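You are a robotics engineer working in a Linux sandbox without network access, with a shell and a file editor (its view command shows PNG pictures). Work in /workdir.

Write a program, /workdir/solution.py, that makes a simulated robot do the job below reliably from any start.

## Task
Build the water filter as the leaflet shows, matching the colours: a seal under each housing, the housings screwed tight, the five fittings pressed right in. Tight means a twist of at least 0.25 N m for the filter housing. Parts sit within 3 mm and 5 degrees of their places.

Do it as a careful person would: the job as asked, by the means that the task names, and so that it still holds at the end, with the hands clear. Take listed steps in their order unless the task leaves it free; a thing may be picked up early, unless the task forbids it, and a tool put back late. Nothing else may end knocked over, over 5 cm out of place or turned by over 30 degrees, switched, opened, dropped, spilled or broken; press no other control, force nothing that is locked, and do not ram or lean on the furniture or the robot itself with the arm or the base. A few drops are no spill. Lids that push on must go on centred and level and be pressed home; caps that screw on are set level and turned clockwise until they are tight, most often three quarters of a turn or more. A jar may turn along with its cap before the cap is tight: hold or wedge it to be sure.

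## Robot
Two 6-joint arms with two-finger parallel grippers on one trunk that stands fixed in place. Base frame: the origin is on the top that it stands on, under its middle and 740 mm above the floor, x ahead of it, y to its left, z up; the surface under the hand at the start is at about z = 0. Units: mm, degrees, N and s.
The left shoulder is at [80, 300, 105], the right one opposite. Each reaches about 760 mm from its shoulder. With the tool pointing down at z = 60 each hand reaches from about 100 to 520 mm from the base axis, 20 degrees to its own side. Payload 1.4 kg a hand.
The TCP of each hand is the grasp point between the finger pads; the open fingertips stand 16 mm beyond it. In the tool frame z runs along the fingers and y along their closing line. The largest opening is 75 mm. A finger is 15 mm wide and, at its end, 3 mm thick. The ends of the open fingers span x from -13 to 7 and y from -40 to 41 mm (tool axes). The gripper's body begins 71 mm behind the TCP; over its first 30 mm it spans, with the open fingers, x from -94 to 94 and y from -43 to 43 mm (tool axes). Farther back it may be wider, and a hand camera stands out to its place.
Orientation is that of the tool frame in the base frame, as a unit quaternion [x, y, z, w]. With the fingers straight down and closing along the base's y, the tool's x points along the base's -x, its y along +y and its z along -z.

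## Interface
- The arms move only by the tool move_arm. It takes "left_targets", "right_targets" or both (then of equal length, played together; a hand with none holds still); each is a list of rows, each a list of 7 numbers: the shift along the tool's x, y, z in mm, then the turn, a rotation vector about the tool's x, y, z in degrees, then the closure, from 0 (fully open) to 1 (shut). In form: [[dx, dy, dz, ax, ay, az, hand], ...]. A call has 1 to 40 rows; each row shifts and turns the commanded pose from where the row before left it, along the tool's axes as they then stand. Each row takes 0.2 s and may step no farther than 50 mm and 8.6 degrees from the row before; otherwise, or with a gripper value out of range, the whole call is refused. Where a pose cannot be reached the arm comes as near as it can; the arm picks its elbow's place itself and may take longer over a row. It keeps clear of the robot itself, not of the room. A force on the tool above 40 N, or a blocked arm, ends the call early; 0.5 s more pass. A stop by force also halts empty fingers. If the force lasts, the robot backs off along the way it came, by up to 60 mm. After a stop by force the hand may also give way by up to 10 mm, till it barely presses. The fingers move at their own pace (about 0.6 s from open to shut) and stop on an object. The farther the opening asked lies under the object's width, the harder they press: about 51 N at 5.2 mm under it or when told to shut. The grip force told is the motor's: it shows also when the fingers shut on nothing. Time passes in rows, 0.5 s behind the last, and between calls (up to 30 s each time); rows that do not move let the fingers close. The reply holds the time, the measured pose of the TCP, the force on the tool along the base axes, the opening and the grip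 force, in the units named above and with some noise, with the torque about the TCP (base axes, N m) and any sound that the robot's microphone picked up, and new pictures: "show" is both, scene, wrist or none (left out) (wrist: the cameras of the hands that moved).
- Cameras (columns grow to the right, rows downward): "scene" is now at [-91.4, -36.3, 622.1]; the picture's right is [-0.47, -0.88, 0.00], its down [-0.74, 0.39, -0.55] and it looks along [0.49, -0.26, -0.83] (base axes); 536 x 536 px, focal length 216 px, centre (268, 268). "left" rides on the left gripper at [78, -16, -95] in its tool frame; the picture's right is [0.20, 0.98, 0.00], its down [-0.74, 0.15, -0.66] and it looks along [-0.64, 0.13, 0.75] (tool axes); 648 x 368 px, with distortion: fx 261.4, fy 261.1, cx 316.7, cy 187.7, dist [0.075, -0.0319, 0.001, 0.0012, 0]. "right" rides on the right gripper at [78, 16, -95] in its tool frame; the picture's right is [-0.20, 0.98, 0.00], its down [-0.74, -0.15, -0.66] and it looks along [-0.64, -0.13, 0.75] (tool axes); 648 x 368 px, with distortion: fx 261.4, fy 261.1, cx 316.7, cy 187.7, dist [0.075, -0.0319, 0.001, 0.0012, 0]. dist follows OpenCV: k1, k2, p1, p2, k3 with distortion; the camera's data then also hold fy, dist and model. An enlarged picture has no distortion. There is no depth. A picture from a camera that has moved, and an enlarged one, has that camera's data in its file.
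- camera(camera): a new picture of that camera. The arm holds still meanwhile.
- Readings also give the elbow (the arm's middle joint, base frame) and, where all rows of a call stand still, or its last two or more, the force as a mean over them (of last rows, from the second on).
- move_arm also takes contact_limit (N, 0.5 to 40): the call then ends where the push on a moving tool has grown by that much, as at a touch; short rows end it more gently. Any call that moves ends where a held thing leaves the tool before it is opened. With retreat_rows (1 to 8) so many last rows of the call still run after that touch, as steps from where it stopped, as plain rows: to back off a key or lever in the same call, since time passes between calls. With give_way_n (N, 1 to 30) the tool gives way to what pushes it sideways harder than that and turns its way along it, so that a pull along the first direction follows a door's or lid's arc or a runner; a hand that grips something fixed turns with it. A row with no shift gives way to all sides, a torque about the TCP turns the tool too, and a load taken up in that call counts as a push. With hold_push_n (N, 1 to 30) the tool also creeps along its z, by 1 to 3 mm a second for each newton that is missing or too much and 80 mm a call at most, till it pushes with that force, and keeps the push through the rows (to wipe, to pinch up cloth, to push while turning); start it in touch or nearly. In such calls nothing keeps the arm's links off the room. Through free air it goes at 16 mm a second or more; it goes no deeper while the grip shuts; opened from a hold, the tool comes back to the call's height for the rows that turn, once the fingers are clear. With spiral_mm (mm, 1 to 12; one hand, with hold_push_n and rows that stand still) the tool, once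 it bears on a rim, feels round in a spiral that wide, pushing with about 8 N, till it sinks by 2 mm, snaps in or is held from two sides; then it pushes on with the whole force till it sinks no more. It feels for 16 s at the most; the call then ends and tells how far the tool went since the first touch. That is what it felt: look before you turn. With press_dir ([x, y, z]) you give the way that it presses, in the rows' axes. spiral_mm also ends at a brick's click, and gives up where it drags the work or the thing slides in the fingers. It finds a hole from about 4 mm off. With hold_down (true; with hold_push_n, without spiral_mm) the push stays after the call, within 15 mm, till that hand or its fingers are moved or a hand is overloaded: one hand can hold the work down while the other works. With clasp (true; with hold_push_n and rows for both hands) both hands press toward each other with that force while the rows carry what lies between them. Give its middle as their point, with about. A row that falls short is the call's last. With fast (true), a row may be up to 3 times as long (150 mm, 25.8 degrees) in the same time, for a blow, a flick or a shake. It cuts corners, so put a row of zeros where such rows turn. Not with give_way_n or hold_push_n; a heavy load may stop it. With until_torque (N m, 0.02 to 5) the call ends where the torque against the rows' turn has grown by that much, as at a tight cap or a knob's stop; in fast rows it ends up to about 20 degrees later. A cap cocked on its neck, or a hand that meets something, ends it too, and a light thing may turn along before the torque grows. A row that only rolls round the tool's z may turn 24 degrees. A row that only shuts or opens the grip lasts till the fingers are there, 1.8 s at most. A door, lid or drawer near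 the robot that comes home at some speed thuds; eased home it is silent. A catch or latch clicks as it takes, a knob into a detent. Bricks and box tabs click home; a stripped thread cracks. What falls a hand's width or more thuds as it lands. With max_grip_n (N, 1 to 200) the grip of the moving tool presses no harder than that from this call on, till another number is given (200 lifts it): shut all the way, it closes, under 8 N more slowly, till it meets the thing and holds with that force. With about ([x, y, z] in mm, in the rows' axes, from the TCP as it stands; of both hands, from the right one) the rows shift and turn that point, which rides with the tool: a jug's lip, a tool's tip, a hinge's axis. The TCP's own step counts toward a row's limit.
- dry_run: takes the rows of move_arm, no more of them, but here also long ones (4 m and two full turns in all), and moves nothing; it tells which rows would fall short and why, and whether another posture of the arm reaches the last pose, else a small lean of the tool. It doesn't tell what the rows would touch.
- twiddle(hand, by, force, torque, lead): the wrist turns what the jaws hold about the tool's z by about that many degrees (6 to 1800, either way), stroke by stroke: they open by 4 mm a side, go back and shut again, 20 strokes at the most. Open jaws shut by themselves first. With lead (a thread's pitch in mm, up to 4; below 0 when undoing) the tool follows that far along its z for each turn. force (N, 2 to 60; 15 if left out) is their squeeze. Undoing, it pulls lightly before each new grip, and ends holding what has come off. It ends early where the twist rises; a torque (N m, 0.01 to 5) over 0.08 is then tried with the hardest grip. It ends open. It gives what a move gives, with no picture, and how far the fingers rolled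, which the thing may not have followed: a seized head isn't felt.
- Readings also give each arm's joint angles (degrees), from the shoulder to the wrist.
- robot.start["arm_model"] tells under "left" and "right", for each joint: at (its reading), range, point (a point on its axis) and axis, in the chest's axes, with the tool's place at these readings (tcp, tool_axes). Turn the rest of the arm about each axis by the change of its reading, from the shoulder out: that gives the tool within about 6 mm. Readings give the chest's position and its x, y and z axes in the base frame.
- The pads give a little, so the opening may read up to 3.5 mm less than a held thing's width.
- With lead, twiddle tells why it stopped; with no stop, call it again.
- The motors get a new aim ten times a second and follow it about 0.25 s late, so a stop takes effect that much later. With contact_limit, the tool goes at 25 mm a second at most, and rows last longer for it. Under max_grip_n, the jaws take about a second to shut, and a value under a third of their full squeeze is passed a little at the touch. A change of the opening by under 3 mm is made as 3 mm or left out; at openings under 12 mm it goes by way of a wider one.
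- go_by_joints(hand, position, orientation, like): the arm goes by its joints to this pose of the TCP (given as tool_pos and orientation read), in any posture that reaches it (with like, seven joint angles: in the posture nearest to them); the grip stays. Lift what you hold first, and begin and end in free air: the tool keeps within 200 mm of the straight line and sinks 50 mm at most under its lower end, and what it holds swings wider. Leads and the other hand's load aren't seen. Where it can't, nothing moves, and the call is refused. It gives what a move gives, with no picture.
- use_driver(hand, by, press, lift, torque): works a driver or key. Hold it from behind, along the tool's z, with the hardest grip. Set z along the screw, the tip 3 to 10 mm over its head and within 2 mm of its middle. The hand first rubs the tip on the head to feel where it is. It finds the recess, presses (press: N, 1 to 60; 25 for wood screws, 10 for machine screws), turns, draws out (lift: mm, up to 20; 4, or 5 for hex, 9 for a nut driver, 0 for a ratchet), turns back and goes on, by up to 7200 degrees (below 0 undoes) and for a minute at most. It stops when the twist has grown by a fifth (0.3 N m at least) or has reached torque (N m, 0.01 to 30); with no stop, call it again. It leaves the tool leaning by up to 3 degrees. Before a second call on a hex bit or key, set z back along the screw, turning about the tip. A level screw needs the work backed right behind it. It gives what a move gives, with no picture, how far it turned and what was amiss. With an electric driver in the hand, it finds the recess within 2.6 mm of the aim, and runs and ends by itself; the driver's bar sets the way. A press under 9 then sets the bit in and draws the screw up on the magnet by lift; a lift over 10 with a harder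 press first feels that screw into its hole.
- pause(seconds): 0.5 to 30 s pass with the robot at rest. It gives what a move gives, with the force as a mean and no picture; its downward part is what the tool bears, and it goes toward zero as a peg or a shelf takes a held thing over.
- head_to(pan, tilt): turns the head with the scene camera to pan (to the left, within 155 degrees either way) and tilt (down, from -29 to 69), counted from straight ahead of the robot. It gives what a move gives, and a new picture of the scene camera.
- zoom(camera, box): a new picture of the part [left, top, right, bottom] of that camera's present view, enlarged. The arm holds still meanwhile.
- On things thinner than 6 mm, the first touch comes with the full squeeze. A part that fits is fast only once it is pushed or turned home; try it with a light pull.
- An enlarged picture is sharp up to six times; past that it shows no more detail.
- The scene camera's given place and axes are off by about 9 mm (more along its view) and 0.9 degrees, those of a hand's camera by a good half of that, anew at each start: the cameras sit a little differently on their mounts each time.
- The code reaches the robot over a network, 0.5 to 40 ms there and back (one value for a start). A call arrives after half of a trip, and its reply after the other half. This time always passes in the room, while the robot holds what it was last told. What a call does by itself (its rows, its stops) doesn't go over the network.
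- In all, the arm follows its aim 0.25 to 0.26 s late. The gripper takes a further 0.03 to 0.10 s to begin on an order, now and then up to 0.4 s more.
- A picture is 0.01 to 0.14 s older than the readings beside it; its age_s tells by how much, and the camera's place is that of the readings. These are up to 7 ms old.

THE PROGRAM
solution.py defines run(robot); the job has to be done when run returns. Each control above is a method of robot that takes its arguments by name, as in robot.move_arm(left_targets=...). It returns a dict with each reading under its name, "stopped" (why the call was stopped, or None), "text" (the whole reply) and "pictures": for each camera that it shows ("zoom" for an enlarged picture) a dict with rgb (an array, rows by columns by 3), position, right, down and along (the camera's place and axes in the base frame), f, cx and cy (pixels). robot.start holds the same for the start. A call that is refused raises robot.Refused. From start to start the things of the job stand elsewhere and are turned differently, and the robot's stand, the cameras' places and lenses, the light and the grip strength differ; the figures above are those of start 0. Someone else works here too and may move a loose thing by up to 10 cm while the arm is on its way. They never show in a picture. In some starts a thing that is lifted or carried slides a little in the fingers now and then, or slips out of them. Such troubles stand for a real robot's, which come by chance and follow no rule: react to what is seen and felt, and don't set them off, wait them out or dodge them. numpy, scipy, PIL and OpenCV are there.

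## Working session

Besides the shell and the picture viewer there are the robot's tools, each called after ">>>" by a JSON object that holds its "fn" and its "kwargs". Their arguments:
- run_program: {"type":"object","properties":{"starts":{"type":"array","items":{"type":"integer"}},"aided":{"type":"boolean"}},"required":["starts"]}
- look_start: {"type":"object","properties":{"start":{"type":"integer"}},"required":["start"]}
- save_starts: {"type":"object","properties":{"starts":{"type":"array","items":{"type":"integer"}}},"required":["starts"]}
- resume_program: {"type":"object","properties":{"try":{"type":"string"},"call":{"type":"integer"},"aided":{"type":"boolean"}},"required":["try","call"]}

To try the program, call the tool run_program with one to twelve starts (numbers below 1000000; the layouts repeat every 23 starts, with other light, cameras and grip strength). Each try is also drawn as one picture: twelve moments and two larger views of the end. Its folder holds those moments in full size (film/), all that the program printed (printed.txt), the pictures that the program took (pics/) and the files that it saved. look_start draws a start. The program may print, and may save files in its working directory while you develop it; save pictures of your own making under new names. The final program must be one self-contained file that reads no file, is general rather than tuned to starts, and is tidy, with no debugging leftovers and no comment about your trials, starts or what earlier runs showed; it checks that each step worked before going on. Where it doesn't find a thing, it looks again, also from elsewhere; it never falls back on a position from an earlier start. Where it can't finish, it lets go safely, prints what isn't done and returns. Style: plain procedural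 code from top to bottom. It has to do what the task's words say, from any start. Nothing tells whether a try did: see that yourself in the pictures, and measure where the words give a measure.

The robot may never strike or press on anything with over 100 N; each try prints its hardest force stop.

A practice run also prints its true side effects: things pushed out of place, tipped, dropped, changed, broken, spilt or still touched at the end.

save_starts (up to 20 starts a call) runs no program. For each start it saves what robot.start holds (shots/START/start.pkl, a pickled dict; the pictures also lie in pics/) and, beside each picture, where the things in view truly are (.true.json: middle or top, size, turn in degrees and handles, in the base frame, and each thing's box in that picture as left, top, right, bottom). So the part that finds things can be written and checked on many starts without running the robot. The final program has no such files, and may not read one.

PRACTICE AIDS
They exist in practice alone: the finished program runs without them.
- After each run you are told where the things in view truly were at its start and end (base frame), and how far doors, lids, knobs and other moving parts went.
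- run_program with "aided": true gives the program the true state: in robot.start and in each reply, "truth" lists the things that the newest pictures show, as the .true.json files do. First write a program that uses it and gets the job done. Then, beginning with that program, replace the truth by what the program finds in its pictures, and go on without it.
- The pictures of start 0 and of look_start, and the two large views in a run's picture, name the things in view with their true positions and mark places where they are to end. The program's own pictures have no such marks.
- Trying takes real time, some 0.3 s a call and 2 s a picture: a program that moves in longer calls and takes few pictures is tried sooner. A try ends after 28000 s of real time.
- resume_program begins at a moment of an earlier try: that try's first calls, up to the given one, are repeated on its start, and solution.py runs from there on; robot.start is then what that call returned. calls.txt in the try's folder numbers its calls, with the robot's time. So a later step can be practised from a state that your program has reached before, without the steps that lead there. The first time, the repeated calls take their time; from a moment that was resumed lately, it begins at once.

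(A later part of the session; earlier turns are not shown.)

```bash
cd /workdir; cat src/c_vision.py src/g_survey.py
```

```text
# ---------------------------------------------------------------- pictures

def camera_pose(raw):
    pose = shift(*raw['position'])
    pose[:3, :3] = Rotation.from_matrix(np.c_[raw['right'], raw['down'], raw['along']]).as_matrix()
    return pose


def picture(raw):
    """An undistorted picture with a colour label for each pixel; 'busy' marks edges and 'known' what has been accounted for."""
    rgb, f, centre = raw['rgb'], raw['f'], np.array([raw['cx'], raw['cy']]) - .5
    if 'dist' in raw:
        lens, ideal = (np.array([[f, 0, centre[0]], [0, fy, centre[1]], [0, 0, 1]]) for fy in (raw['fy'], f))
        maps = cv2.initUndistortRectifyMap(lens, np.array(raw['dist'], float), None, ideal, rgb.shape[1::-1], cv2.CV_32FC1)
        rgb = cv2.remap(rgb, *maps, cv2.INTER_CUBIC, borderMode=cv2.BORDER_REPLICATE)
    image = cv2.GaussianBlur(rgb.astype('f'), (0, 0), .7)
    log = np.log(cv2.GaussianBlur(image, (0, 0), .7) + 4)
    tint = np.dstack([log[..., 0] - log[..., 1], log[..., 2] - log[..., 1], log.max(2)])
    some, table = tint[::4, ::4].reshape(-1, 3), np.array([-.28, .11, 4.7], 'f')
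    for _ in range(3):
        like = (size(some[:, :2] - table[:2]) < .1) & (some[:, 2] > 4.1)
        if like.mean() > .06:
            table = (np.median(some[like], 0) * 3 + [-.28, .11, 4.7]).astype('f') / 4
    u, v, light = cv2.split(tint - table)
    label, best = np.zeros(u.shape, np.uint8), np.full(u.shape, np.inf, 'f')
    for k, (u0, v0, dark, bright) in enumerate(TINTS.values()):
        miss = (u - u0) ** 2 + (v - v0) ** 2 + (light - np.clip(light, dark, bright)) ** 2
        label[miss < best] = k
        best = np.minimum(best, miss)
    steep = np.sqrt((cv2.Sobel(image, -1, 1, 0) ** 2 + cv2.Sobel(image, -1, 0, 1) ** 2).sum(2)) / 8
    busy = cv2.GaussianBlur(np.clip((steep - 1.5 * np.median(steep)) / 3, 0, 1), (0, 0), 1)
    return dict(image=image, label=label, busy=busy, f=f, centre=centre, pose=camera_pose(raw),
                screens=[], known=np.zeros_like(label), shadow=np.zeros_like(label))


def pixel(p, points):
    return points[..., :2] / np.maximum(points[..., 2:], 1) * p['f'] + p['centre']


def labels(p, uv, layer='label'):
    flat = uv.reshape(len(uv), -1, 2).astype('f')
    return cv2.remap(p[layer], flat, None, cv2.INTER_NEAREST).reshape(uv.shape[:-1])


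def in_view(p, uv, border=4):
    return ((uv > border) & (uv < np.array(p['label'].shape[::-1]) - 1 - border)).all(-1)


def on_plane(p, uv, z):
    """Where the rays through the pixels uv come down to the height z."""
    ray = np.concatenate([(uv - p['centre']) / p['f'], np.ones(uv.shape[:-1] + (1,))], -1) @ p['pose'][:3, :3].T
    return p['pose'][:3, 3] + ray * (z - p['pose'][2, 3]) / np.minimum(ray[..., 2:], -1e-3)


def screen(p, faces):
    """Those of the faces, given in the camera's frame, that can hide something: their planes and boxes."""
    normal = np.cross(faces[:, 2] - faces[:, 0], faces[:, 3] - faces[:, 1])
    level = (normal * faces[:, 0]).sum(1)
    front = (level < 0) & (faces[..., 2].max(1) > 1)
    faces, uv = faces[front], pixel(p, faces[front])
    sides = np.cross(faces, np.roll(faces, -1, 1))
    return np.concatenate([normal[front, None], sides], 1), level[front], uv.min(1), uv.max(1)


def hidden(p, points, screens):
    """Which points, given in the camera's frame, lie behind one of the screens."""
    behind, uv, nearer = np.zeros(len(points), bool), pixel(p, points), points - .4 * unit(points)
    for planes, level, low, high in screens:
        near = (low < uv.max(0, initial=0)).all(1) & (high > uv.min(0, initial=9999)).all(1)
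        if near.any():
            reach = (planes[near].reshape(-1, 3) @ nearer.T).reshape(near.sum(), 5, -1)
            behind |= ((reach[:, 0] < level[near, None]) & (reach[:, 1:].max(1) <= 0)).any(0)
    return behind


def outline(m, T, p, count=220):
    """Points on the visible edges of mesh m at pose T in the camera's frame, with their outward normals."""
    facing = ((inv(T)[:3, 3] - m['faces'][:, 0]) * m['normal']).sum(1) > 0
    one, other = facing[m['one']], facing[m['other']]
    edge = np.nonzero((one != other) | (one & m['crease']))[0]
    a, b = apply(T, m['start'][edge]), apply(T, m['end'][edge])
    along = pixel(p, b) - pixel(p, a)
    ends = np.r_[0, np.cumsum(size(along) * (a[:, 2] > 15) * (b[:, 2] > 15) * in_view(p, pixel(p, (a + b) / 2), -300))]
    step = np.clip(ends[-1] / count, 2.5, 9 if count > 100 else 99)
    marks = np.arange(step / 2, ends[-1], step)
    k = np.searchsorted(ends, marks) - 1
    edge, points = edge[k], a[k] + ((marks - ends[k]) / (ends[k + 1] - ends[k]))[:, None] * (b - a)[k]
    normal = unit(along[k])[:, ::-1] * [-1, 1] * np.where(one[edge], 1, -1)[:, None]
    own = ~hidden(p, points, [screen(p, apply(T, m['faces'][facing]))])
    seen = own & in_view(p, pixel(p, points)) & ~hidden(p, points, p['screens'] if count > 100 else [])
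    edge = edge[seen]
    return dict(points=apply(inv(T), points[seen]), normal=normal[seen], rim=(one != other)[edge], step=step,
                colour=m['colour'][np.where(one, m['one'], m['other'])[edge]], share=seen.sum() / max(own.sum(), 1))


def likeness(p, colour, uv):
    """How well the pixels uv suit the colours; chrome is told by the many edges of what it mirrors."""
    return labels(p, uv, 'busy') if colour.min() == CHROME else MATCH[colour, labels(p, uv)]


def find_edges(p, uv, c, reaches):
    """For each point of an outline: the offset to the likeliest edge across it, within about its reach, and how sure that is."""
    reach = np.quantile(reaches, .75)
    h, chrome = max(.5, reach / 14), c['colour'].min() == CHROME
    s = np.arange(-reach - 2 * h, reach + 2.1 * h, h)
    line = (uv[:, None] + c['normal'][:, None] * s[:, None]).astype('f')
    aside = (c['normal'][:, None, ::-1] * [1, -1]).astype('f')
    values = sum(cv2.remap(p['image'], line + k * aside, None, cv2.INTER_LINEAR, borderMode=cv2.BORDER_REPLICATE) for k in (-1, 0, 1))
    slope = size(values[:, 2:] - values[:, :-2]) / (6 * h)
    depth = c['normal'][:, None] * (4 if chrome else max(2, reach / 5))
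    inside, outside = (likeness(p, c['colour'][:, None], line[:, 2:-2] + k * depth) for k in (-1, 1))
    if chrome:
        fit = (.3 + inside) * (1.3 - outside) / np.sqrt(np.maximum(slope[:, 1:-1], 12))
        inside = (.6 + .4 * inside) * (1 - .3 * outside)
    else:
        fit = (.12 + .88 * inside) * (1 - .4 * outside * c['rim'][:, None])
    peak = (slope[:, 1:-1] >= slope[:, :-2]) & (slope[:, 1:-1] > slope[:, 2:])
    best = (np.sqrt(slope[:, 1:-1]) * peak * fit * np.exp(-(s[2:-2] / reaches[:, None]) ** 2)).argmax(1)
    row = np.arange(len(best))
    before, at, after = (slope[row, best + k] for k in range(3))
    offset = s[best + 2] + h * np.clip(.5 * (before - after) / np.minimum(before - 2 * at + after, -1e-6), -1, 1)
    return offset, np.clip((at - 1.2) / 4, 0, 1) * peak[row, best] * (.2 + .8 * inside[row, best])


def belief(T, centre, spread, spins=False):
    """Information on a thing's own twist, from spreads (mm, degrees) along the axes that T is given in."""
    R = T[:3, :3]
    A = np.block([[R, R @ np.cross(np.eye(3), centre).T], [np.zeros((3, 3)), R]])
    A[:, 5] *= not spins
    A /= (np.array(spread) * [1, 1, 1, DEG, DEG, DEG])[:, None]
    return A.T @ A


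def track(m, T, p, reaches, prior=np.zeros((6, 6)), believed=None):
    """Fits mesh m to the picture's edges, from pose T in the camera's frame; reaches are search widths in mm.

    Returns the pose, the share of the outline that was found, and the information on the pose.
    """
    believed, score, info = T if believed is None else believed, 0., np.zeros((6, 6))
    for reach in reaches:
        c = outline(m, T, p)
        if len(c['points']) < 12:
            return T, 0., np.zeros((6, 6))
        points, normal = c['points'], c['normal']
        at = apply(T, points)
        scale = p['f'] / at[:, 2]
        offset, sure = find_edges(p, pixel(p, at), c, np.maximum(reach * scale, 2))
        target = (pixel(p, at) * normal).sum(1) + offset
        slack = np.maximum(.7, max(m['rough'], reach / 4) * scale)
        for _ in range(4):
            at = apply(T, points)
            miss = target - (pixel(p, at) * normal).sum(1)
            pull = np.c_[normal, -(normal * at[:, :2]).sum(1) / at[:, 2]] * p['f'] / at[:, 2:] @ T[:3, :3]
            J = np.c_[pull, np.cross(points, pull)]
            weight = sure / (1 + (miss / slack) ** 2) ** 2
            JW = J.T * weight * min(1, c['step'] / 4) / (1 + (.3 * scale) ** 2)
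            info = JW @ J
            damping = np.diag([.02] * 3 + [100] * 3)
            T = T @ twist(np.linalg.solve(info + prior + damping, JW @ miss - prior @ untwist(inv(believed) @ T)))
        score = np.average(sure * np.exp(-(miss / slack / 1.5) ** 2), weights=1 + c['rim'])
    return T, score * min(1, .4 + .6 * c['share'] / m['enough']), info


def settle(kind, T, p, reaches, spread=(50, 50, .5, 1, 1, 90)):
    """Fits a thing that rests near the pose T; poses are in the base frame."""
    m, view = SHAPES[kind], inv(p['pose'])
    T, score, _ = track(m, view @ T, p, reaches, belief(T, m['centre'], spread, m['round']))
    return score, p['pose'] @ T


def best_first(fits):
    return sorted(fits, key=lambda fit: -fit[0])


def agreement(p, kind, T):
    """How much of a thing at the pose T the picture would show, and which share of that has the thing's colour."""
    m, S = SHAPES[kind], inv(p['pose']) @ T
    points = apply(S, m['faces'].mean(1))
    uv = pixel(p, points)[None]
    facing = m['area'] * np.maximum(-(unit(points) * (m['normal'] @ S[:3, :3].T)).sum(1), 0)
    shown = facing * (in_view(p, uv) & (labels(p, uv, 'shadow') == 0))[0] * (points[:, 2] > 30) * ~hidden(p, points, p['screens'])
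    return shown.sum() / facing.sum(), likeness(p, m['colour'], uv)[0] @ shown / max(shown.sum(), 1)


def patches(m, key, p, near, within):
    """Groups of pixels where a thing's anchor may be, going by its colour."""
    mask = (p['busy'] > .6 if key == CHROME else (MATCH[key] == 1)[p['label']]) > p['known']
    mask = cv2.morphologyEx(mask.astype(np.uint8), cv2.MORPH_OPEN, np.ones((8, 8) if key == CHROME else (3, 3), np.uint8))
    _, groups, stats, middles = cv2.connectedComponentsWithStats(mask)
    spots = on_plane(p, middles, m['anchor'][2] / 2)
    scales = p['f'] / np.maximum(apply(inv(p['pose']), spots)[:, 2], 30)
    areas = stats[1:, 4] / scales[1:] ** 2
    for k in np.nonzero((areas > m['least']) & (areas < 30 * m['reach'] ** 2))[0] + 1:
        v, u = np.nonzero(groups[stats[k, 1]:, stats[k, 0]:][:stats[k, 3], :stats[k, 2]] == k)
        area = np.zeros(stats[k, 3:1:-1], np.uint8)
        cv2.fillConvexPoly(area, cv2.convexHull(np.c_[u, v].astype(np.int32)), 1)
        step = max(1, int(m['grain'] * scales[k] * .8))
        uv = np.argwhere(area[::step, ::step])[:, ::-1] * step + stats[k, :2]
        uv = uv[size(on_plane(p, uv, m['anchor'][2] / 2)[:, :2] - near[:2]) < within + m['anchor'][2] / 2]
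        for piece in np.array_split(uv, 1 + len(uv) // 800)[:4]:
            if len(piece):
                yield piece


def coarse_fits(m, p, uv, rest):
    """For each way that a thing in this rest may be turned: where among the pixels uv its anchor suits best, and how well."""
    view, spots = inv(p['pose']), on_plane(p, uv, apply(rest, m['anchor'])[2])
    steps = 1 if m['round'] and abs(rest[2, 2]) > .99 else int(np.clip(m['reach'] * 3 / m['grain'], 18, 72))
    middle, fits = spots.mean(0), []
    moves = ((spots - middle) @ view[:3, :3].T)[:, None]
    for yaw in np.arange(steps) * 2 * np.pi / steps:
        T = turn(2, yaw) @ rest
        T = shift(*middle - apply(T, m['anchor'])) @ T
        c = outline(m, view @ T, p, 70)
        if c['rim'].sum() > 10:
            at = (apply(view @ T, c['points']) + moves).astype('f')
            edge, depth = pixel(p, at), c['normal'] * m['grain'] * .7 * p['f'] / at[0, 0, 2]
            inside, outside = (likeness(p, c['colour'], edge + k * depth) for k in (-1, 1))
            fit = np.maximum(inside * (1 - .7 * outside * c['rim']), .4 * labels(p, edge - depth, 'known')).mean(1)
            fits.append((fit.max(), shift(*spots[fit.argmax()] - middle) @ T))
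    return best_first(fits)


def detect(kind, p, near, within, rests, tries=8, play=(.5, .5)):
    """Likely poses of a thing in a picture, with their scores, the best first; play is that of its height and its tilt."""
    m, found, tried = SHAPES[kind], [], []
    guesses = [(fit + .12 * (rank == 0), T) for key in m['keys'] for uv in patches(m, key, p, near, within) for rest in rests
               for rank, (fit, T) in enumerate(coarse_fits(m, p, uv, rest)) if fit > .25]
    for _, T in best_first(guesses):
        close = [S for S in tried if size(apply(S, m['centre']) - apply(T, m['centre'])) < m['reach'] * .6]
        if len(tried) < tries and len(close) < 3 + len(rests) and all(size(untwist(inv(S) @ T)[3:]) > 25 * DEG for S in close):
            tried.append(T)
            found.append(settle(kind, T, p, m['grain'] * np.array([2.2, 1.5, 1, .6, .3]), (50, 50, *play, play[1], 90)))
    return best_first(found)


# ---------------------------------------------------------------- surveying the table

WANTED = {'rack': 1, 'board': 1, 'seal': 3, 'yellow': 1, 'orange': 1, 'housing': 3, 'black': 1,
          'knob': 1, 'bung': 1, 'elbow': 1, 'gauge': 1, 'spout': 1}
SURE, CLEAR = .52, .58  # the scores at which a thing counts as found, and as found again
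END_FOR_END = shift(0, 0, 106) @ turn(0, np.pi)
DECK_FACES = block((-135, -68, 0), (135, 68, DECK - 1), 'white')[0]


def things_of(*kinds):
    return [thing for thing in now.things if thing.kind in kinds]


def missing():
    return [kind for kind, count in WANTED.items() if len(things_of(kind)) < count]


def middle(thing):
    return apply(thing.pose, SHAPES[thing.kind]['centre'])


def account_for(p, kind, T):
    """Enters a thing into a picture, as something that is explained and that hides what lies behind it."""
    faces = apply(inv(p['pose']) @ T, SHAPES[kind]['faces'])
    p['screens'].append(screen(p, faces))
    if kind == 'base':
        p['screens'].append(screen(p, apply(inv(p['pose']) @ T, DECK_FACES)))
    if kind not in ('rack', 'board'):
        for uv in pixel(p, faces[faces[..., 2].min(1) > 15]):
            cv2.fillConvexPoly(p['known'], np.round(uv).astype(np.int32), 1)


def mask_robot(p):
    """Marks where the robot is in a scene picture, and its black and white parts as explained."""
    for hand, arm in now.arms.items():
        centres, radii = body_balls(hand, arm.q, hand_balls(hand, 75))
        cover(p, centres, radii + 3, p['shadow'])
    cover_solids(p, FIXTURES, 3, p['shadow'])
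    p['known'] |= p['shadow'] * np.isin(p['label'], (COLOURS.index('black'), COLOURS.index('white')))


def plausible(kind, T, but=None):
    """Whether a thing can lie like this: in the room, on something and inside nothing."""
    dots, centre = apply(T, SHAPES[kind]['dots']), apply(T, SHAPES[kind]['centre'])
    others = [thing for thing in now.things if thing is not but and thing.pose is not None]
    solids = FIXTURES + solids_of('base', now.base) + [solid for it in others for solid in solids_of(it.kind, it.pose)]
    gap = np.min([distance(solid, np.r_[[centre], dots]) for solid in solids], 0)
    i, j = np.clip((centre - CELLS[0, 0])[:2] // CELL, 0, np.array(CELLS.shape[:2]) - 1).astype(int)
    return (centre[0] > 0 and centre[1] > now.wall and all(field[i, j] > 0 for _, _, field in now.fields[:1])
            and gap[0] > 0 and min(dots[:, 2].min(), gap.min()) < 6
            and all(size(centre - middle(it)) > 45 for it in others if it.kind == kind))


def propped(kind, T):
    """Whether a thing at this pose has something to lean on."""
    others = [thing for thing in now.things if thing.pose is not None and (thing.seat or thing.kind != kind)]
    solids = FIXTURES + solids_of('base', now.base) + [solid for it in others for solid in solids_of(it.kind, it.pose)]
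    dots = apply(T, SHAPES[kind]['dots'])
    return gaps(dots, np.zeros(len(dots)), solids).min() < 10


def candidates(kind, p, near, within):
    """Likely poses of a thing with their scores: for one height of what it lies on after the other, and then leaning."""
    m, tries = SHAPES[kind], 7 + 5 * WANTED[kind]
    if kind == 'spout':
        for rack in things_of('rack'):
            score, T = settle('rack', rack.pose, dict(p, screens=p['screens'][:1]), [10, 6, 4, 2, 1], (20, 20, 2, .5, .5, 9))
            hole = (T if score > .4 else rack.pose) @ shift(*RACK_HOLES[0][:2], 8)
            fits = [settle(kind, hole @ turn(2, yaw * DEG) @ turn(0, 3 * DEG), p, [6, 4, 2.5, 1.5], (.5, .5, .3, .5, .5, 8))
                    for yaw in range(0, 360, 15)]
            yield [(1.1 * score, T) for score, T in fits]
        near, within = next(((spot, 250) for what, spot, radius in now.hints[::-1] if what == kind and radius > 50), (near, 0))
    for floor in {'seal': (16, 0, DECK), 'rack': (0,), 'board': (0,)}.get(kind, (0, 27)):
        found = detect(kind, p, near, within, raised(m['rests'], floor), tries, (1, 1) if floor < 20 else (5, 5))
        yield found + [settle(kind, T @ turn(2, np.pi), p, [5, 3, 2]) for _, T in found[:kind == 'rack']]
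    if m['grips'] and now.fields:
        for floor in (0, DECK):
            found = detect(kind, p, near, within, raised(m['leans'], floor), tries, (6, 15))
            yield [(score - .04, T) for score, T in found if propped(kind, T)]


def check_ends(p, thing):
    """Turns a housing's pose end for end if the picture shows that its mouth was taken for its bottom; the bottom is plain."""
    camera = apply(inv(thing.pose), p['pose'][:3, 3])
    spots = np.mgrid[-21:22, -21:22, :1].reshape(3, -1).T
    spots = spots[size(spots) < 21] + 106 * UP * (camera[2] > 53)
    points = apply(inv(p['pose']) @ thing.pose, spots)
    uv = pixel(p, points)
    shown = in_view(p, uv) & ~hidden(p, points, p['screens']) & (labels(p, uv[None], 'shadow')[0] == 0)
    if shown.mean() > .6 and abs(camera[2] - 53) - 53 > .35 * size(points[0]):
        u, v = np.round(uv[shown]).astype(int).T
        shades, ramp = np.log(p['image'][v, u] + 4), np.c_[spots[shown, :2], np.ones(len(u))]
        rough = np.sqrt((size(shades - ramp @ np.linalg.lstsq(ramp, shades, rcond=None)[0]) ** 2).mean())
        print('  ends', len(now.log), f'{rough:.2f}', 'bottom' if camera[2] > 53 else 'mouth', middle(thing))  #dbg
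        if not .14 < rough < .26:
            thing.doubtful = False
            if (rough < .2) != (camera[2] > 53):
                thing.pose = thing.pose @ END_FOR_END


def find_things(p, near, within):
    """Adds the missing things that the picture shows, and notes where it shows something like them."""
    for kind in missing():
        for fits in candidates(kind, p, near, within):
            for score, T in best_first(fits):
                if kind in missing() and score > .3 and plausible(kind, T):
                    print('  found', kind, f'{score:.2f}', apply(T, SHAPES[kind]['centre']), T[:3, 2]) if score > SURE else 0  #dbg
                    if score > SURE:
                        now.things.append(SimpleNamespace(kind=kind, pose=T, seat=None, doubtful=kind == 'housing',
                                                          trouble=dict.fromkeys(SIDE, 0)))
                        if kind == 'housing':
                            check_ends(p, now.things[-1])
                        account_for(p, kind, T)
                    else:
                        now.hints.append((kind, apply(T, SHAPES[kind]['centre']), 25))
            if kind not in missing():
                break


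def disc(radius):
    return cv2.getStructuringElement(cv2.MORPH_ELLIPSE, (2 * radius + 1, 2 * radius + 1))


def map_room(p):
    """Maps the wall on the right, the leaflets and the low clutter, and notes what the robot hides."""
    def seen_at(mask, z):
        uv = pixel(p, apply(inv(p['pose']), CELLS + [0, 0, z]))
        return labels(dict(mask=mask.astype(np.uint8)), uv, 'mask')

    def field(cells):
        return cv2.distanceTransform(1 - cells.astype(np.uint8), cv2.DIST_L2, 5).clip(0, 999) * CELL

    explained = p['shadow']
    cover_solids(p, solids_of('base', now.base), 9, explained)
    for thing in now.things:
        if not thing.seat:
            cover_solids(p, solids_of(thing.kind, thing.pose), 14 if thing.kind in SOCKETS else 9, explained)
    table = np.isin(p['label'], (COLOURS.index('table'), COLOURS.index('clear')))
    white = cv2.morphologyEx(seen_at((p['label'] == COLOURS.index('white')) > explained, 0), cv2.MORPH_OPEN, disc(1))
    _, groups, stats, _ = cv2.connectedComponentsWithStats(cv2.morphologyEx(white, cv2.MORPH_CLOSE, disc(2)))
    tall = (groups > 0) & (stats[groups, 4] * CELL ** 2 > 3e4) & (CELLS[..., 0] > 150)
    free = cv2.morphologyEx(seen_at(table, 0), cv2.MORPH_OPEN, disc(2))
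    _, groups, stats, _ = cv2.connectedComponentsWithStats(free)
    rows = ((groups > 0) & (stats[groups, 4] * CELL ** 2 > 1e4))[(CELLS[:, 0, 0] > 150) & (CELLS[:, 0, 0] < 650)]
    now.wall = np.quantile(CELLS[0, rows.argmax(1), 1], .25)
    sheets = cv2.morphologyEx(np.uint8(tall & (CELLS[..., 1] > now.wall + 40)), cv2.MORPH_CLOSE, disc(10))
    count, groups = cv2.connectedComponents(sheets)
    tall = CELLS[..., 0] > 740
    for i, j in (np.nonzero(groups == k) for k in range(1, count)):
        tall[i.min():, max(j[(i + .7 * j).argmin()] - 2, 0):j[(i - .7 * j).argmin()] + 3] = True
    other = ~table > explained
    low = seen_at(other, 0) & (field(tall | sheets) > 12) & (CELLS[..., 1] > now.wall + 20) & (CELLS[..., 0] > 100)
    low = cv2.morphologyEx(np.uint8(low), cv2.MORPH_OPEN, disc(1))
    other = cv2.morphologyEx(np.uint8(~table), cv2.MORPH_CLOSE, disc(int(p['f'] / 90)))
    now.fields = [(450, .6, field(tall))]
    for top in (25, 50, 85):
        now.fields.append((top, 0, field(low)))
        low = low & seen_at(other, top) & seen_at(other, top - 12)
    now.unseen = seen_at(explained, 10)


def mosaic():
    """The table as the scene camera sees it, put together from pictures enlarged four times."""
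    raw = order('camera', camera='scene')['pictures']['scene']
    whole, side = picture(raw), len(raw['rgb'])
    corners = [(20, 330, 0), (20, -680, 0), (680, 420, 0), (680, -680, 0), (560, 0, 130), (300, 420, 0)]
    uv = pixel(whole, apply(inv(whole['pose']), corners))
    counts = np.minimum(np.ceil(np.ptp(uv, axis=0) / (side // 4) - .15), 4).astype(int)
    left, top = np.clip((uv.min(0) + uv.max(0) - counts * (side // 4)) / 2, 0, side - counts * (side // 4)).astype(int).tolist()
    rgb = np.zeros((counts[1] * side, counts[0] * side, 3), np.uint8)
    for i, j in np.ndindex(*counts):
        u, v = left + i * (side // 4), top + j * (side // 4)
        tile = order('zoom', camera='scene', box=[u, v, u + side // 4, v + side // 4])['pictures']['zoom']['rgb']
        gain = raw['rgb'][v:v + side // 4, u:u + side // 4].mean((0, 1)) / tile.mean((0, 1))
        rgb[j * side:(j + 1) * side, i * side:(i + 1) * side] = np.clip(cv2.resize(tile, (side, side)) * gain, 0, 255)
    return picture(dict(raw, rgb=rgb, f=raw['f'] * 4, cx=(raw['cx'] - left) * 4, cy=(raw['cy'] - top) * 4))


def survey():
    """Raises the arms out of the view, finds the base and the things round it and maps the room."""
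    for hand in SIDE:
        resync(hand)
        drive(hand, [PARK])
    for pan, tilt in ((-15, 56), (-30, 50), (0, 62)):
        order('head_to', pan=pan, tilt=tilt)
        scene = mosaic()
        found = detect('base', scene, np.array([280, -150]), 500, SHAPES['base']['rests'], play=(6, 6))
        if found and found[0][0] > SURE:
            now.base = levelled(found[0][1])
            scene['pose'] = now.base @ inv(found[0][1]) @ scene['pose']
            mask_robot(scene)
            account_for(scene, 'base', now.base)
            find_things(scene, now.base[:3, 3], 520)
            map_room(scene)
            now.scene = scene
            return
    require(False, 'the filter base is not to be seen')
```

```bash
cd /workdir; cat src/d_body.py src/e_paths.py src/f_motion.py src/h_calibrate.py
```

```text
# ---------------------------------------------------------------- the robot's body and what it must keep off

# The finger along the tool's z: where its sloping edge lies and how thick it is.
FINGER_Z = np.array([-62, -50, -40, -20, 0, 16.])
FINGER_BACK = np.array([-94, -92, -62, -38, -20, -7.5])
FINGER_THICK = np.array([27, 27, 22, 14, 8, 3.])


def finger_balls():
    balls = []
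    for z in (14.5, 10, 4, -3, -11, -20, -31, -43, -53):
        r, back = np.interp(z, FINGER_Z, FINGER_THICK) / 2, np.interp(z, FINGER_Z, FINGER_BACK)
        count = int(np.ceil((7 - back - 2 * r) / max(1.7 * r, 6))) + 1
        balls += [(x, r, z, r) for x in np.linspace(back + r, 7 - r, count)]
    return np.array(balls)


FINGER = finger_balls()
PALM = np.array([(x, y, -73, 13) for x in (-83, -57, -30, -4) for y in (-32, 0, 32)]
                + [(-44, 0, z, 32) for z in (-105, -135, -166)]
                + [(-75, 0, -92, 19), (10, 5, -103, 8), (35, 9, -101, 8), (58, 13, -99, 8), (83, 17, -99, 18)])
ARM = ([(1, (0, 0, 0), 45)] + [(1, (0, 0, z), 39) for z in (55, 105, 155, 205)] + [(1, (0, 0, 264), 52), (2, (35, 0, 45), 52)]
       + [(2, (x, 0, 60), 35) for x in (95, 145, 195)] + [(2, (245, 0, 60), 44), (3, (35, 0, 45), 36), (3, (74, 0, 60), 42)])
FIXTURES = [can(30, 0, 450, turn(1, -17 * DEG)), can(56, 0, 14), can(42, 0, 50)] + [
    solid for y in (-300, 300) for solid in (box((24, y - 100, 0), (96, y + 100, 8)), can(44, 0, 70, shift(60, y, 0)))]
# The hand and the fixtures as the robot reckons them when it keeps them apart by itself: balls, and rods with their radii.
GUARD = np.array([(x, side * y, z, r) for side in (1, -1) for x, y, z, r in (
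    (-4, 40, 10, 13), (-2, 46, -41, 19), (-78, 49, -62, 23), (-72, 10, -87, 31), (-6, 56, -66, 15))]
    + [(-44, 0, -110, 35), (-42, 0, -172, 35), (85, 19, -110, 20)])
RODS = [(can(0, 0, 450, turn(1, -17 * DEG)), 42), (can(0, 0, 0), 65)] + [
    rod for y in (-300, 300) for rod in ((box((60, y - 73, 26), (60, y + 73, 26)), 41), (can(0, 0, 113, shift(60, y, 0)), 48))]


def hand_balls(hand, opening):
    """Balls (x, y, z, radius) that fill the hand, in the tool's frame; the fingers come first."""
    finger = FINGER + [0, opening / 2, 0, 0]
    return np.r_[finger, finger * [1, -1, 1, 1], PALM * [1, SIDE[hand], 1, 1]]


def body_balls(hand, q, balls):
    """Centres and radii of the given balls on the tool and of the arm's balls, for a stack of postures."""
    F = frames(hand, q)
    arm = np.stack([F[link][..., :3, :] @ (*centre, 1) for link, centre, _ in ARM], -2)
    tool = balls[:, :3] @ np.swapaxes(F[6][..., :3, :3], -1, -2) + F[6][..., None, :3, 3]
    return np.concatenate([tool, arm], -2), np.r_[balls[:, 3], [r for _, _, r in ARM]]


def hand_faces(opening):
    """The hand as its own camera sees it, a little oversize, in the tool's frame."""
    faces = [block((-94, -50, -84), (11, 50, -61), 'black')[0]]
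    for side in (1, -1):
        rings = np.array([[(9, -.8, z), (9, t + 2.5, z), (x - 2, t + 2.5, z), (x - 2, -.8, z), (9, -.8, z)]
                          for z, x, t in zip(FINGER_Z + [0, 0, 0, 0, 0, 3], FINGER_BACK, FINGER_THICK)])
        rings = np.r_[rings, 0 * rings[:1] + rings[-1].mean(0)] + [0, opening / 2, 0]
        faces.append(quads(rings * [1, side, 1], 'black')[0][:, ::side])
    return np.concatenate(faces)


def distance(solid, points):
    T, half = solid
    local = (points - T[:3, 3]) @ T[:3, :3]
    if len(half) == 1:
        return size(local) - half[0]
    if len(half) == 2:
        local = np.stack([size(local[..., :2]), local[..., 2]], -1)
    over = abs(local) - half
    return size(np.maximum(over, 0)) + np.minimum(over.max(-1), 0)


def solids_of(kind, T):
    return [(T @ S, half) for S, half in SHAPES[kind]['solids']]


def cover(p, centres, radii, mask):
    """Marks in mask where balls lie in the picture."""
    ring = np.array([(np.cos(a), np.sin(a)) for a in np.arange(12) * np.pi / 6])
    for centre, r in zip(apply(inv(p['pose']), centres), radii):
        if centre[2] > r + 20:
            across = unit(np.cross(centre, (0, 1, 0)))
            rim = centre + 1.04 * r * ring @ np.array([across, np.cross(unit(centre), across)])
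            cv2.fillConvexPoly(mask, np.clip(pixel(p, rim), -9000, 9000).astype(np.int32), 1)


def cover_solids(p, solids, margin, mask):
    a = np.arange(16) * np.pi / 8
    for T, half in solids:
        h = half + margin
        foot = h[0] * np.c_[np.cos(a), np.sin(a)] if len(h) == 2 else h[:2] * [(1, 1), (1, -1), (-1, 1), (-1, -1)]
        corners = apply(inv(p['pose']) @ T, [(x, y, z) for x, y in foot for z in (-h[-1], h[-1])])
        if corners[:, 2].min() > 20:
            cv2.fillConvexPoly(mask, cv2.convexHull(np.clip(pixel(p, corners), -9000, 9000).astype(np.int32)), 1)


# ---------------------------------------------------------------- keeping clear

CELL = 4.
CELLS = np.stack(np.meshgrid(np.arange(-100, 800, CELL), np.arange(-900, 800, CELL), 0, indexing='ij'), -1)[:, :, 0]
SWEEP = np.array([400, 400, 350, 250, 200, 130])  # how far the hand goes for each radian of a joint
ROOMY = 26
# Ever less choosy ways: the clearance, how fast it is gained from the ends, the length of a leg and how far the legs stray.
WAYS = [((25, 25, 115), (.12, .12, .35), 9000, .3), ((20, 20, 80), (.08, .08, .25), 300, .4), ((18, 18, 50), (.06, .06, .15), 200, .5),
        ((8, 10, 20), (.02, .02, .05), 100, .6), ((8, 10, 20), (.02, .02, .05), 50, 1), ((3, 4, 10), (0, 0, .01), 50, .6)]


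def other_hand(hand):
    return 'left' if hand == 'right' else 'right'


def obstacles(hand, but=()):
    """The solids that this arm must keep off: the fixtures, the things on the table and the other, parked arm."""
    other = other_hand(hand)
    centres, radii = body_balls(other, PARK, np.r_[hand_balls(other, 75)[-len(PALM):], [(-15, 0, -25, 55)]])
    return (FIXTURES + solids_of('base', now.base) + [(shift(*c), np.array([r])) for c, r in zip(centres, radii)]
            + [solid for thing in now.things if thing.pose is not None and not any(thing is it for it in but)
               for solid in solids_of(thing.kind, thing.pose)])


def gaps(centres, radii, solids):
    """The gap from each ball to the room and the solids; gaps over ROOMY are not told apart."""
    points, r = centres.reshape(-1, 3), np.resize(radii, centres.shape[:-1]).ravel()
    x, y, z = points.T.copy()
    gap = np.minimum(y - now.wall - np.clip((150 - x) / 10, 0, 25), ROOMY + r)
    for top, lean, field in now.fields:
        i = np.clip((x - lean * z - CELLS[0, 0, 0]) / CELL + .5, 0, field.shape[0] - 1).astype(int)
        j = np.clip((y - CELLS[0, 0, 1]) / CELL + .5, 0, field.shape[1] - 1).astype(int)
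        gap = np.minimum(gap, np.sqrt(field[i, j] ** 2 + np.maximum(z - top, 0) ** 2))
    gap -= r
    low, high = (points - r[:, None]).min(0) - ROOMY, (points + r[:, None]).max(0) + ROOMY
    for T, half in solids:
        extent = abs(T[:3, :3]) @ half[[0, -2 % len(half), -1]]
        if (T[:3, 3] + extent > low).all() and (T[:3, 3] - extent < high).all():
            near = np.nonzero(abs(z - T[2, 3]) - r < extent[2] + ROOMY)[0]
            for k, along in enumerate((x, y)):
                near = near[abs(along[near] - T[k, 3]) - r[near] < extent[k] + ROOMY]
            gap[near] = np.minimum(gap[near], distance((T, half), points[near]) - r[near])
    return gap.reshape(centres.shape[:-1])


def leeway(hand, q):
    """How far postures are from those that the robot refuses because it would meet itself."""
    centres, radii = body_balls(hand, q - now.arms[hand].model[:6], GUARD * [1, SIDE[hand], 1, 1])
    own, upper = slice(len(GUARD)), slice(len(GUARD), len(GUARD) + 5)
    apart = size(centres[..., own, None, :] - centres[..., None, upper, :]) - radii[own, None] - radii[upper]
    gap = np.min([distance(rod, centres) - radius for rod, radius in RODS], 0) - radii
    return np.minimum(apart.min((-1, -2)), np.delete(gap, upper, -1).min(-1))


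def clearance(hand, q, balls, solids):
    """Three columns, for each posture: the gap at the fingertips, the gap elsewhere and the height above the table."""
    centres, radii = body_balls(hand, q, balls)
    keep = np.r_[:len(balls), len(balls) + 2:len(radii)]
    gap, tips = gaps(centres[:, keep], radii[keep], solids), np.r_[balls[:, 2] > -25, np.zeros(len(ARM) - 2, bool)]
    return np.c_[gap[:, tips].min(1), np.minimum(gap[:, ~tips].min(1), 1.5 * leeway(hand, q) - 6), (centres[..., 2] - radii)[:, keep].min(1)]


def between(a, b, step):
    return a + (b - a) * np.linspace(0, 1, 2 + int(size((b - a) * SWEEP) / step))[1:, None]


def way_out(hand, q, balls, solids):
    """Short steps that lead from the posture q back and up, out of a narrow place."""
    path, gap = [q], clearance(hand, q[None], balls, solids)[0, :2].min()
    while gap < ROOMY - 1 and len(path) < 9:
        here = forward(hand, path[-1])
        poses = raised(here, RNG.uniform(0, 9, 80)) @ twist(RNG.normal([0, 0, -5, 0, 0, 0], [4, 3, 5, .015, .04, .015], (80, 6)))
        steps, room = inverse(hand, poses)
        found = clearance(hand, steps, balls, solids).min(1)
        gain = found + (poses[:, :3, 3] - here[:3, 3]) @ (UP - here[:3, 2]) / 8 + np.minimum(room, 8 * DEG) / DEG
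        gain[(room < DEG) | (found < gap - 1)] = -np.inf
        if np.isinf(gain.max()):
            break
        path.append(steps[gain.argmax()])
        gap = found[gain.argmax()]
    return path


def route(hand, start, goal, balls, solids):
    """Postures that lead from start to goal, high and well clear except near the two ends; None if there is no way."""
    leaving, arriving = way_out(hand, start, balls, solids), way_out(hand, goal, balls, solids)
    ends = start, goal = np.array([leaving[-1], arriving[-1]])
    at_ends = clearance(hand, ends, balls, solids)
    for wanted, slope, stride, scatter in WAYS:
        def free(q):
            away = size((q[:, None] - ends) * SWEEP)[..., None]
            need = np.minimum(wanted, (at_ends - 2 + away * slope).min(1))
            reachable = inverse(hand, forward(hand, q))
            return ((clearance(hand, q, balls, solids) >= need).all(1) & (size(reachable[0] - q) < .01)
                    & (reachable[1] > np.minimum(3 * DEG, away.min((1, 2)) / 2000)))

        share, lift, stray = RNG.random((3, int(900 * scatter), 1))
        nodes = start + np.clip(2.2 * share - .6, 0, 1) * (goal - start)
        nodes += lift * ((PARK - nodes) * [0, 1, 1, 1, .6, 0] + RNG.normal(0, scatter, nodes.shape) * stray)
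        nodes = np.r_[ends, nodes[free(nodes)][:300]]
        lengths, checked = size((nodes[:, None] - nodes) * SWEEP), set()
        lengths += lengths ** 2 / stride + 25
        doubt = np.maximum(150 - clearance(hand, nodes, balls, solids)[:, 2], 0) / 2
        for _ in range(100):
            cost, before = dijkstra(lengths + doubt, indices=1, return_predecessors=True)
            if np.isinf(cost[0]):
                break
            chain = [0]
            while chain[-1] != 1:
                chain.append(before[chain[-1]])
            for a, b in zip(chain, chain[1:]):
                if (a, b) not in checked and not free(between(nodes[a], nodes[b], 14)).all():
                    lengths[a, b] = lengths[b, a] = np.inf
                    doubt[[a, b]] += 80
                    break
                checked.add((a, b))
            else:
                return np.array(leaving[1:] + list(nodes[chain[1:-1]]) + arriving[::-1])
    return None


def viewpoints(hand, spot, near, far, steep, gap):
    """Postures from which the hand's camera sees a spot from above, between two distances, with a gap all round."""
    count = 6000
    around, tilt = RNG.uniform(0, 2 * np.pi, count), np.arccos(RNG.uniform(np.cos(steep), 1, count))
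    camera = (shift(*spot) @ turn(2, around) @ turn(1, np.pi - tilt) @ shift(0, 0, -RNG.uniform(near, far, count))
              @ turn(2, RNG.uniform(0, 2 * np.pi, count)) @ turn(0, RNG.uniform(-.25, -.08, count)))
    q, room = inverse(hand, camera @ inv(now.arms[hand].eye))
    q = q[room > 8 * DEG][:400]
    if len(q):
        balls = carried(hand) + [0, 0, 0, max(gap - 20, 0)]
        q = q[clearance(hand, q, balls, obstacles(hand)).min(1) > min(gap, 20)]
    if len(q):
        rays = (forward(hand, q) @ now.arms[hand].eye)[:, None, :3, 3] - spot
        sights = spot + unit(rays) * np.arange(45, near, 15)[:, None]
        solids = [solid for solid in obstacles(hand) if distance(solid, np.array(spot)) > 0]
        q = q[gaps(sights, np.full(sights.shape[1], 8.), solids).min(1) > 0]
    return q


# ---------------------------------------------------------------- moving the soft arms

FRICTION = np.radians([.3, .6, .5, .65, .45, .4])  # how far each joint stays behind its aim
STIFFNESS = np.array([80, 80, 80, 10, 10, 10.])  # N m for each radian
# How the true joints differ from their readings: offset, bending under load and play; then the camera's own error.
MODEL = np.r_[np.zeros(6), np.radians([0, .06, .08, .45, .7, .7, -.1, -.05, 0, 0, -.04, -.04]), np.zeros(6)]
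MODEL_SPREAD = np.r_[np.radians([2] * 6 + [.01, .08, .1, .3, .3, .4] + [.08] * 6), 3, 3, 3, np.radians([.4] * 3)]


def pose_of(reply, hand):
    T = shift(*reply[hand + '_tool_pos'])
    T[:3, :3] = Rotation.from_quat(reply[hand + '_orientation']).as_matrix()
    return T


def misreading(hand, q, way, model):
    return model[..., :6] + model[..., 6:12] * gravity_load(hand, q) + model[..., 12:18] * way


def spring(hand, q, point):
    """How far each joint's aim has to lie beyond q for each newton of downward push at a point."""
    return -jacobian(hand, q, point)[..., 2] / STIFFNESS


def take_readings(reply):
    for hand, arm in now.arms.items():
        if hand + '_tool_pos' in reply:
            read = inverse(hand, pose_of(reply, hand))[0]
            arm.went = np.where(abs(read - arm.read) > .2 * DEG, arm.way, arm.went)
            arm.read, arm.q = read, read + misreading(hand, read, arm.went, arm.model)
            arm.tool, arm.opening = forward(hand, arm.q), reply[hand + '_opening']
            arm.force, arm.torque = np.array(reply[hand + '_ft_force']), np.array(reply[hand + '_wrist_torque'])


def order(name, **args):
    reply = getattr(now.robot, name)(**args)
    now.log.append((name, args, {k: v for k, v in reply.items() if k != 'pictures'}))  #dbg
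    take_readings(reply)
    return reply


def wake(robot):
    vars(now).update(robot=robot, arms={}, things=[], hints=[], fields=[], seats=[], failures=[], wall=-900, stale=False,
                     goal=('right', np.eye(4)))
    now.log, now.notes = [], []  #dbg
    for hand in SIDE:
        T = pose_of(robot.start, hand)
        pictures = robot.start['pictures']
        raw = pictures[hand] if hand in pictures else robot.camera(camera=hand)['pictures'][hand]
        q, eye = inverse(hand, T)[0], inv(T) @ camera_pose(raw)
        now.arms[hand] = SimpleNamespace(read=q, aim=q, sag=np.zeros(6), way=np.zeros(6), went=np.zeros(6), closure=0.,
                                         model=MODEL, told_eye=eye, eye=eye, held=None, in_hand=None, lost=False)
    take_readings(robot.start)


def rows_for(hand, aims, pace):
    """Rows that take the commanded pose through the aims, about pace mm at a time, starting and ending gently."""
    fine = [now.arms[hand].aim]
    for aim in aims:
        fine += list(between(fine[-1], aim, pace))
    fine = np.array(fine)
    steps = np.unique(np.r_[np.arange(len(fine)), np.array([.35, len(fine) - 1.35])[:2 * (pace > 15)]])
    poses = forward(hand, np.stack([np.interp(steps, np.arange(len(fine)), joint) for joint in fine.T], -1))
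    rows = []
    for a, b in zip(poses, poses[1:]):
        step = untwist(inv(a) @ b)
        count = int(max(size(step[:3]) / 48, size(step[3:]) / (8.3 * DEG))) + 1
        for k in range(count):
            rows.append([*step[:3] @ twist(step * k / count)[:3, :3] / count, *step[3:] / DEG / count])
    return rows


def send(hand, rows, **options):
    """Plays rows and gives the reply. After a stop the commanded poses are no longer known and are taken from the readings."""
    closure = now.arms[hand].closure
    for k in range(0, len(rows), 40):
        reply = order('move_arm', **{hand + '_targets': [[*map(float, row), closure] for row in rows[k:k + 40]]}, **options)
        print('STOP', len(now.log), reply['text'][-400:-150] if not reply['stopped'] else '', now.arms[hand].force, now.arms[hand].aim / DEG, (now.arms[hand].aim - now.arms[hand].read) / DEG) if reply['stopped'] or 'out of reach' in reply['text'] else 0  #dbg
        if reply['stopped']:
            for arm in now.arms.values():
                arm.aim, arm.lost = arm.read, True
            require(False, f"the {hand} arm was {reply['stopped'].split(';')[0]}")
        if 'out of reach' in reply['text']:
            now.arms[hand].aim, now.arms[hand].lost = now.arms[hand].read, True
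            resync(hand)
            require(False, f'the {hand} arm could not reach a place')
    return reply


def resync(hand):
    """Gives the arm, in free air, a commanded pose that is known exactly."""
    arm = now.arms[hand]
    T = forward(hand, arm.read)
    try:
        order('go_by_joints', hand=hand, position=T[:3, 3].tolist(), orientation=Rotation.from_matrix(T[:3, :3]).as_quat().tolist())
    except now.robot.Refused:
        return
    arm.aim, arm.sag, arm.lost = inverse(hand, T)[0], np.zeros(6), False


def drive(hand, postures, pace=40, press=0, still=1, **options):
    """Takes the true arm through the postures, with its sag and friction allowed for, pushing down with press newtons."""
    arm, aims = now.arms[hand], []
    point = (0, 0, 12) if arm.held is None else arm.in_hand[:3, 3]
    for before, q, force in zip([arm.q, *postures], postures, np.broadcast_to(press, len(postures))):
        arm.way = np.where(abs(q - before) > .12 * DEG, np.sign(q - before), arm.way)
        push = force * spring(hand, q, apply(forward(hand, q), point))
        aim = q - misreading(hand, q, arm.way, arm.model) + arm.sag + FRICTION * arm.way + push
        aims.append(np.clip(aim, LOW - DEG, HIGH + DEG))
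    rows = rows_for(hand, aims, pace) + [[0] * 6] * still
    arm.aim = aims[-1]
    return send(hand, rows, **options)


def short_of(hand, goal):
    return size(now.arms[hand].tool[:3, 3] - goal[:3, 3])


def learn_sag(hand, q, gain):
    """Adds what the arm is short of q to its allowance for sag; False where it is held up by something."""
    arm = now.arms[hand]
    free = short_of(hand, forward(hand, q)) < 9 and size(arm.force) < 9
    if free:
        arm.sag = np.clip(arm.sag + gain * (q - arm.q), -1.2 * DEG, 1.2 * DEG)
    return free


def pinpoint(hand, goal, onward, point, tolerance):
    """Brings a point of the tool closely to its place, with each joint last moving as it will on the way onward."""
    arm = now.arms[hand]
    q, further = inverse(hand, np.array([goal, onward]))[0]
    way = np.where(abs(further - q) > .15 * DEG, np.sign(further - q), np.where(arm.way, arm.way, 1))
    run_up = q - way * np.radians([.8, .8, .8, 1.2, 1.2, 1.2]) - (further - q) * 6 / size(onward[:3, 3] - goal[:3, 3])
    for _ in range(4):
        drive(hand, [run_up, (run_up + q) / 2, q], 9, still=2)
        miss = size((apply(arm.tool, point) - apply(goal, point)) * [1, 1, .4])
        if not learn_sag(hand, q, .7) or miss < tolerance:
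            break


def line(hand, goal):
    """The postures along a straight move of the tool."""
    start = now.arms[hand].tool
    move = untwist(inv(start) @ goal)
    count = int(max(size(move[:3]), size(move[3:]) * 200) / 6) + 1
    q, room = inverse(hand, start @ twist(np.linspace(0, 1, count + 1)[1:, None] * move))
    require(room.min() > -4 * DEG, 'a place is out of reach')
    return q


def carried(hand):
    """The balls of the hand as it is now, with points on what it holds."""
    arm = now.arms[hand]
    balls = hand_balls(hand, max(arm.opening, 75 * (1 - arm.closure)))
    if arm.held is None:
        return balls
    points = apply(arm.in_hand, SHAPES[arm.held.kind]['dots'])
    return np.r_[balls, np.c_[points, np.ones(len(points))]]


def grip(hand, opening, force=200):
    now.arms[hand].closure = float(np.clip(1 - opening / 75, 0, 1))
    send(hand, [[0] * 6], max_grip_n=force)


def withdraw(hand):
    """Goes gently back and up till the hand is in free air."""
    arm = now.arms[hand]
    path = way_out(hand, arm.q, carried(hand), obstacles(hand))
    if len(path) > 1:
        drive(hand, path[1:], 12)
    if arm.lost:
        resync(hand)


def travel(hand, goal, opening=None):
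    """Goes to a posture round all obstacles, with the other arm parked; the fingers change their opening once they are clear."""
    arm = now.arms[hand]
    if goal is not PARK:
        park(other_hand(hand))
        now.goal = hand, forward(hand, goal)
    reopen = opening is not None and abs(opening - 75 * (1 - arm.closure)) > 2
    if arm.lost or reopen:
        withdraw(hand)
    if reopen:
        grip(hand, opening)
    arm.sag = arm.sag / 2
    path = route(hand, arm.q, goal, carried(hand), obstacles(hand))
    require(path is not None, 'there is no clear way')
    drive(hand, path)
    if size((arm.q - goal) * SWEEP) > 11 and size(arm.force) < 7:
        print('  drift', len(now.log), (arm.q - goal) / DEG)  #dbg
        resync(hand)
        drive(hand, [goal], 12)
    arm.lost = short_of(hand, forward(hand, goal)) > 14
    print('  travel', len(now.log), f'{short_of(hand, forward(hand, goal)):.1f}', arm.force) if short_of(hand, forward(hand, goal)) > 7 else 0  #dbg
    require(not arm.lost, f'the {hand} hand did not get to its place')


def park(hand):
    if size(now.arms[hand].q - PARK) > .15:
        travel(hand, PARK)


def look(hand):
    """A picture from the hand's camera, with the fingers entered as hiding what lies behind them."""
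    arm = now.arms[hand]
    raw = order('camera', camera=hand)['pictures'][hand]
    p = picture(raw)
    p['pose'] = arm.tool @ arm.eye
    faces = apply(inv(arm.eye), hand_faces(arm.opening))
    p['screens'].append(screen(p, faces))
    for uv in pixel(p, faces[faces[..., 2].min(1) > 5]):
        cv2.fillConvexPoly(p['known'], np.round(uv).astype(np.int32), 1)
    p['known'] &= p['label'] == COLOURS.index('black')
    now.notes.append(('look', hand, len(now.log), p['pose'], arm.eye, arm.opening, arm.held and arm.held.kind, arm.in_hand, dict(raw, rgb=0)))  #dbg
    return p


# ---------------------------------------------------------------- finding out where the hands truly are

def sight_base(p, unsure):
    """The base's pose in a hand picture, in the camera's frame, with its score and information."""
    m, view = WHOLE_BASE, inv(p['pose'])
    spread = np.array([3, 3, 3, .6, .6, .6]) * unsure
    T, score, info = track(m, view @ now.base, p, [8, 5, 3, 2, 1.2], belief(now.base, m['centre'], spread))
    if score < .5:
        guesses = [S for _, S in detect('base', p, apply(now.base, m['anchor']), 130, m['rests'], play=(8, 8))[:1]]
        for S in guesses + [now.base @ turn(2, a) @ shift(13, 0, 0) @ turn(2, -a) for a in np.arange(7) * 2 * np.pi / 7]:
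            again = track(m, view @ S, p, [9, 5, 3, 2, 1.2], belief(S, m['centre'], spread * [9, 9, 1, 1, 1, 9]))
            if again[1] > score + .05:
                T, score, info = again
    now.notes.append(('fit', len(now.log), 'base', T, score))  #dbg
    return T, score, info


def fit_arms(sightings, first):
    """Fits the models of both arms and the base's place to all sightings of the base."""
    spread = np.r_[MODEL_SPREAD, MODEL_SPREAD, 12, 12, .5, .001, .001, 1.2 * DEG]

    def misses(x):
        v, out = x * spread, [x]
        for k, hand in enumerate(SIDE):
            if sightings[hand]:
                read, way, seen, weight = (np.array(column) for column in zip(*sightings[hand]))
                model = MODEL + v[..., None, 24 * k:24 * k + 24]
                camera = forward(hand, read + misreading(hand, read, way, model)) @ now.arms[hand].told_eye @ twist(model[..., 18:])
                miss = untwist(inv(camera @ seen) @ first @ twist(v[..., None, 48:]))
                out.append((weight @ miss[..., None]).reshape(x.shape[:-1] + (-1,)))
        return np.concatenate(out, -1)

    fit = least_squares(misses, np.zeros(54), lambda x: (misses(x + 1e-4 * np.eye(54)) - misses(x)).T / 1e-4,
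                        loss='soft_l1', f_scale=2, max_nfev=25)
    v = fit.x * spread
    now.base = levelled(first @ twist(v[48:]))
    for k, (hand, arm) in enumerate(now.arms.items()):
        arm.model = MODEL + v[24 * k:24 * k + 24]
        arm.eye = arm.told_eye @ twist(arm.model[18:])
        arm.q = arm.read + misreading(hand, arm.read, arm.went, arm.model)
        arm.tool = forward(hand, arm.q)
    now.notes.append(('arms', fit.cost, v, fit.fun[54:]))  #dbg


def calibrate():
    """Looks at the base from many postures of each arm; what the scene camera placed follows the base's correction."""
    sightings, first = {hand: [] for hand in SIDE}, now.base
    for hand, arm in now.arms.items():
        choice = np.zeros((0, 6))
        for far, gap in ((270, 60), (380, 60), (270, 45), (380, 45), (520, 60), (270, 30)):
            if len(choice) < 40:
                choice = np.r_[choice, viewpoints(hand, apply(now.base, (0, 0, 40)), far - 110, far, 50 * DEG, gap)]
        visited = [np.median(choice, 0) if len(choice) else PARK]
        while len(visited) <= min(12, len(choice)) and len(sightings[hand]) < 8:
            apart = np.min([size((choice - q) * [3, 1.5, 1.5, 1, 1, .7]) for q in visited], 0)
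            visited.append(choice[apart.argmin() if len(visited) == 1 else (apart - .25 * size(choice - arm.q)).argmax()])
            if attempt(travel, hand, visited[-1]):
                T, score, info = sight_base(look(hand), 6 if len(sightings[hand]) < 3 else 2)
                if score > .5:
                    doubt = 2 * np.linalg.inv(info + 1e-6 * np.eye(6)) + np.diag([.5] * 3 + [.1 * DEG] * 3) ** 2
                    sightings[hand].append((arm.read, arm.went, T, np.linalg.cholesky(np.linalg.inv(doubt)).T))
                    fit_arms(sightings, first)
        arm.usable = len(sightings[hand]) >= 4
        print('calibrated', hand, len(now.log), len(sightings[hand]), len(visited) - 1, [n[1] for n in now.notes if n[0] == 'arms'][-1:])  #dbg
    correction = now.base @ inv(first)
    now.scene['pose'] = correction @ now.scene['pose']
    for thing in now.things:
        thing.pose = correction @ thing.pose
    map_room(now.scene)
```

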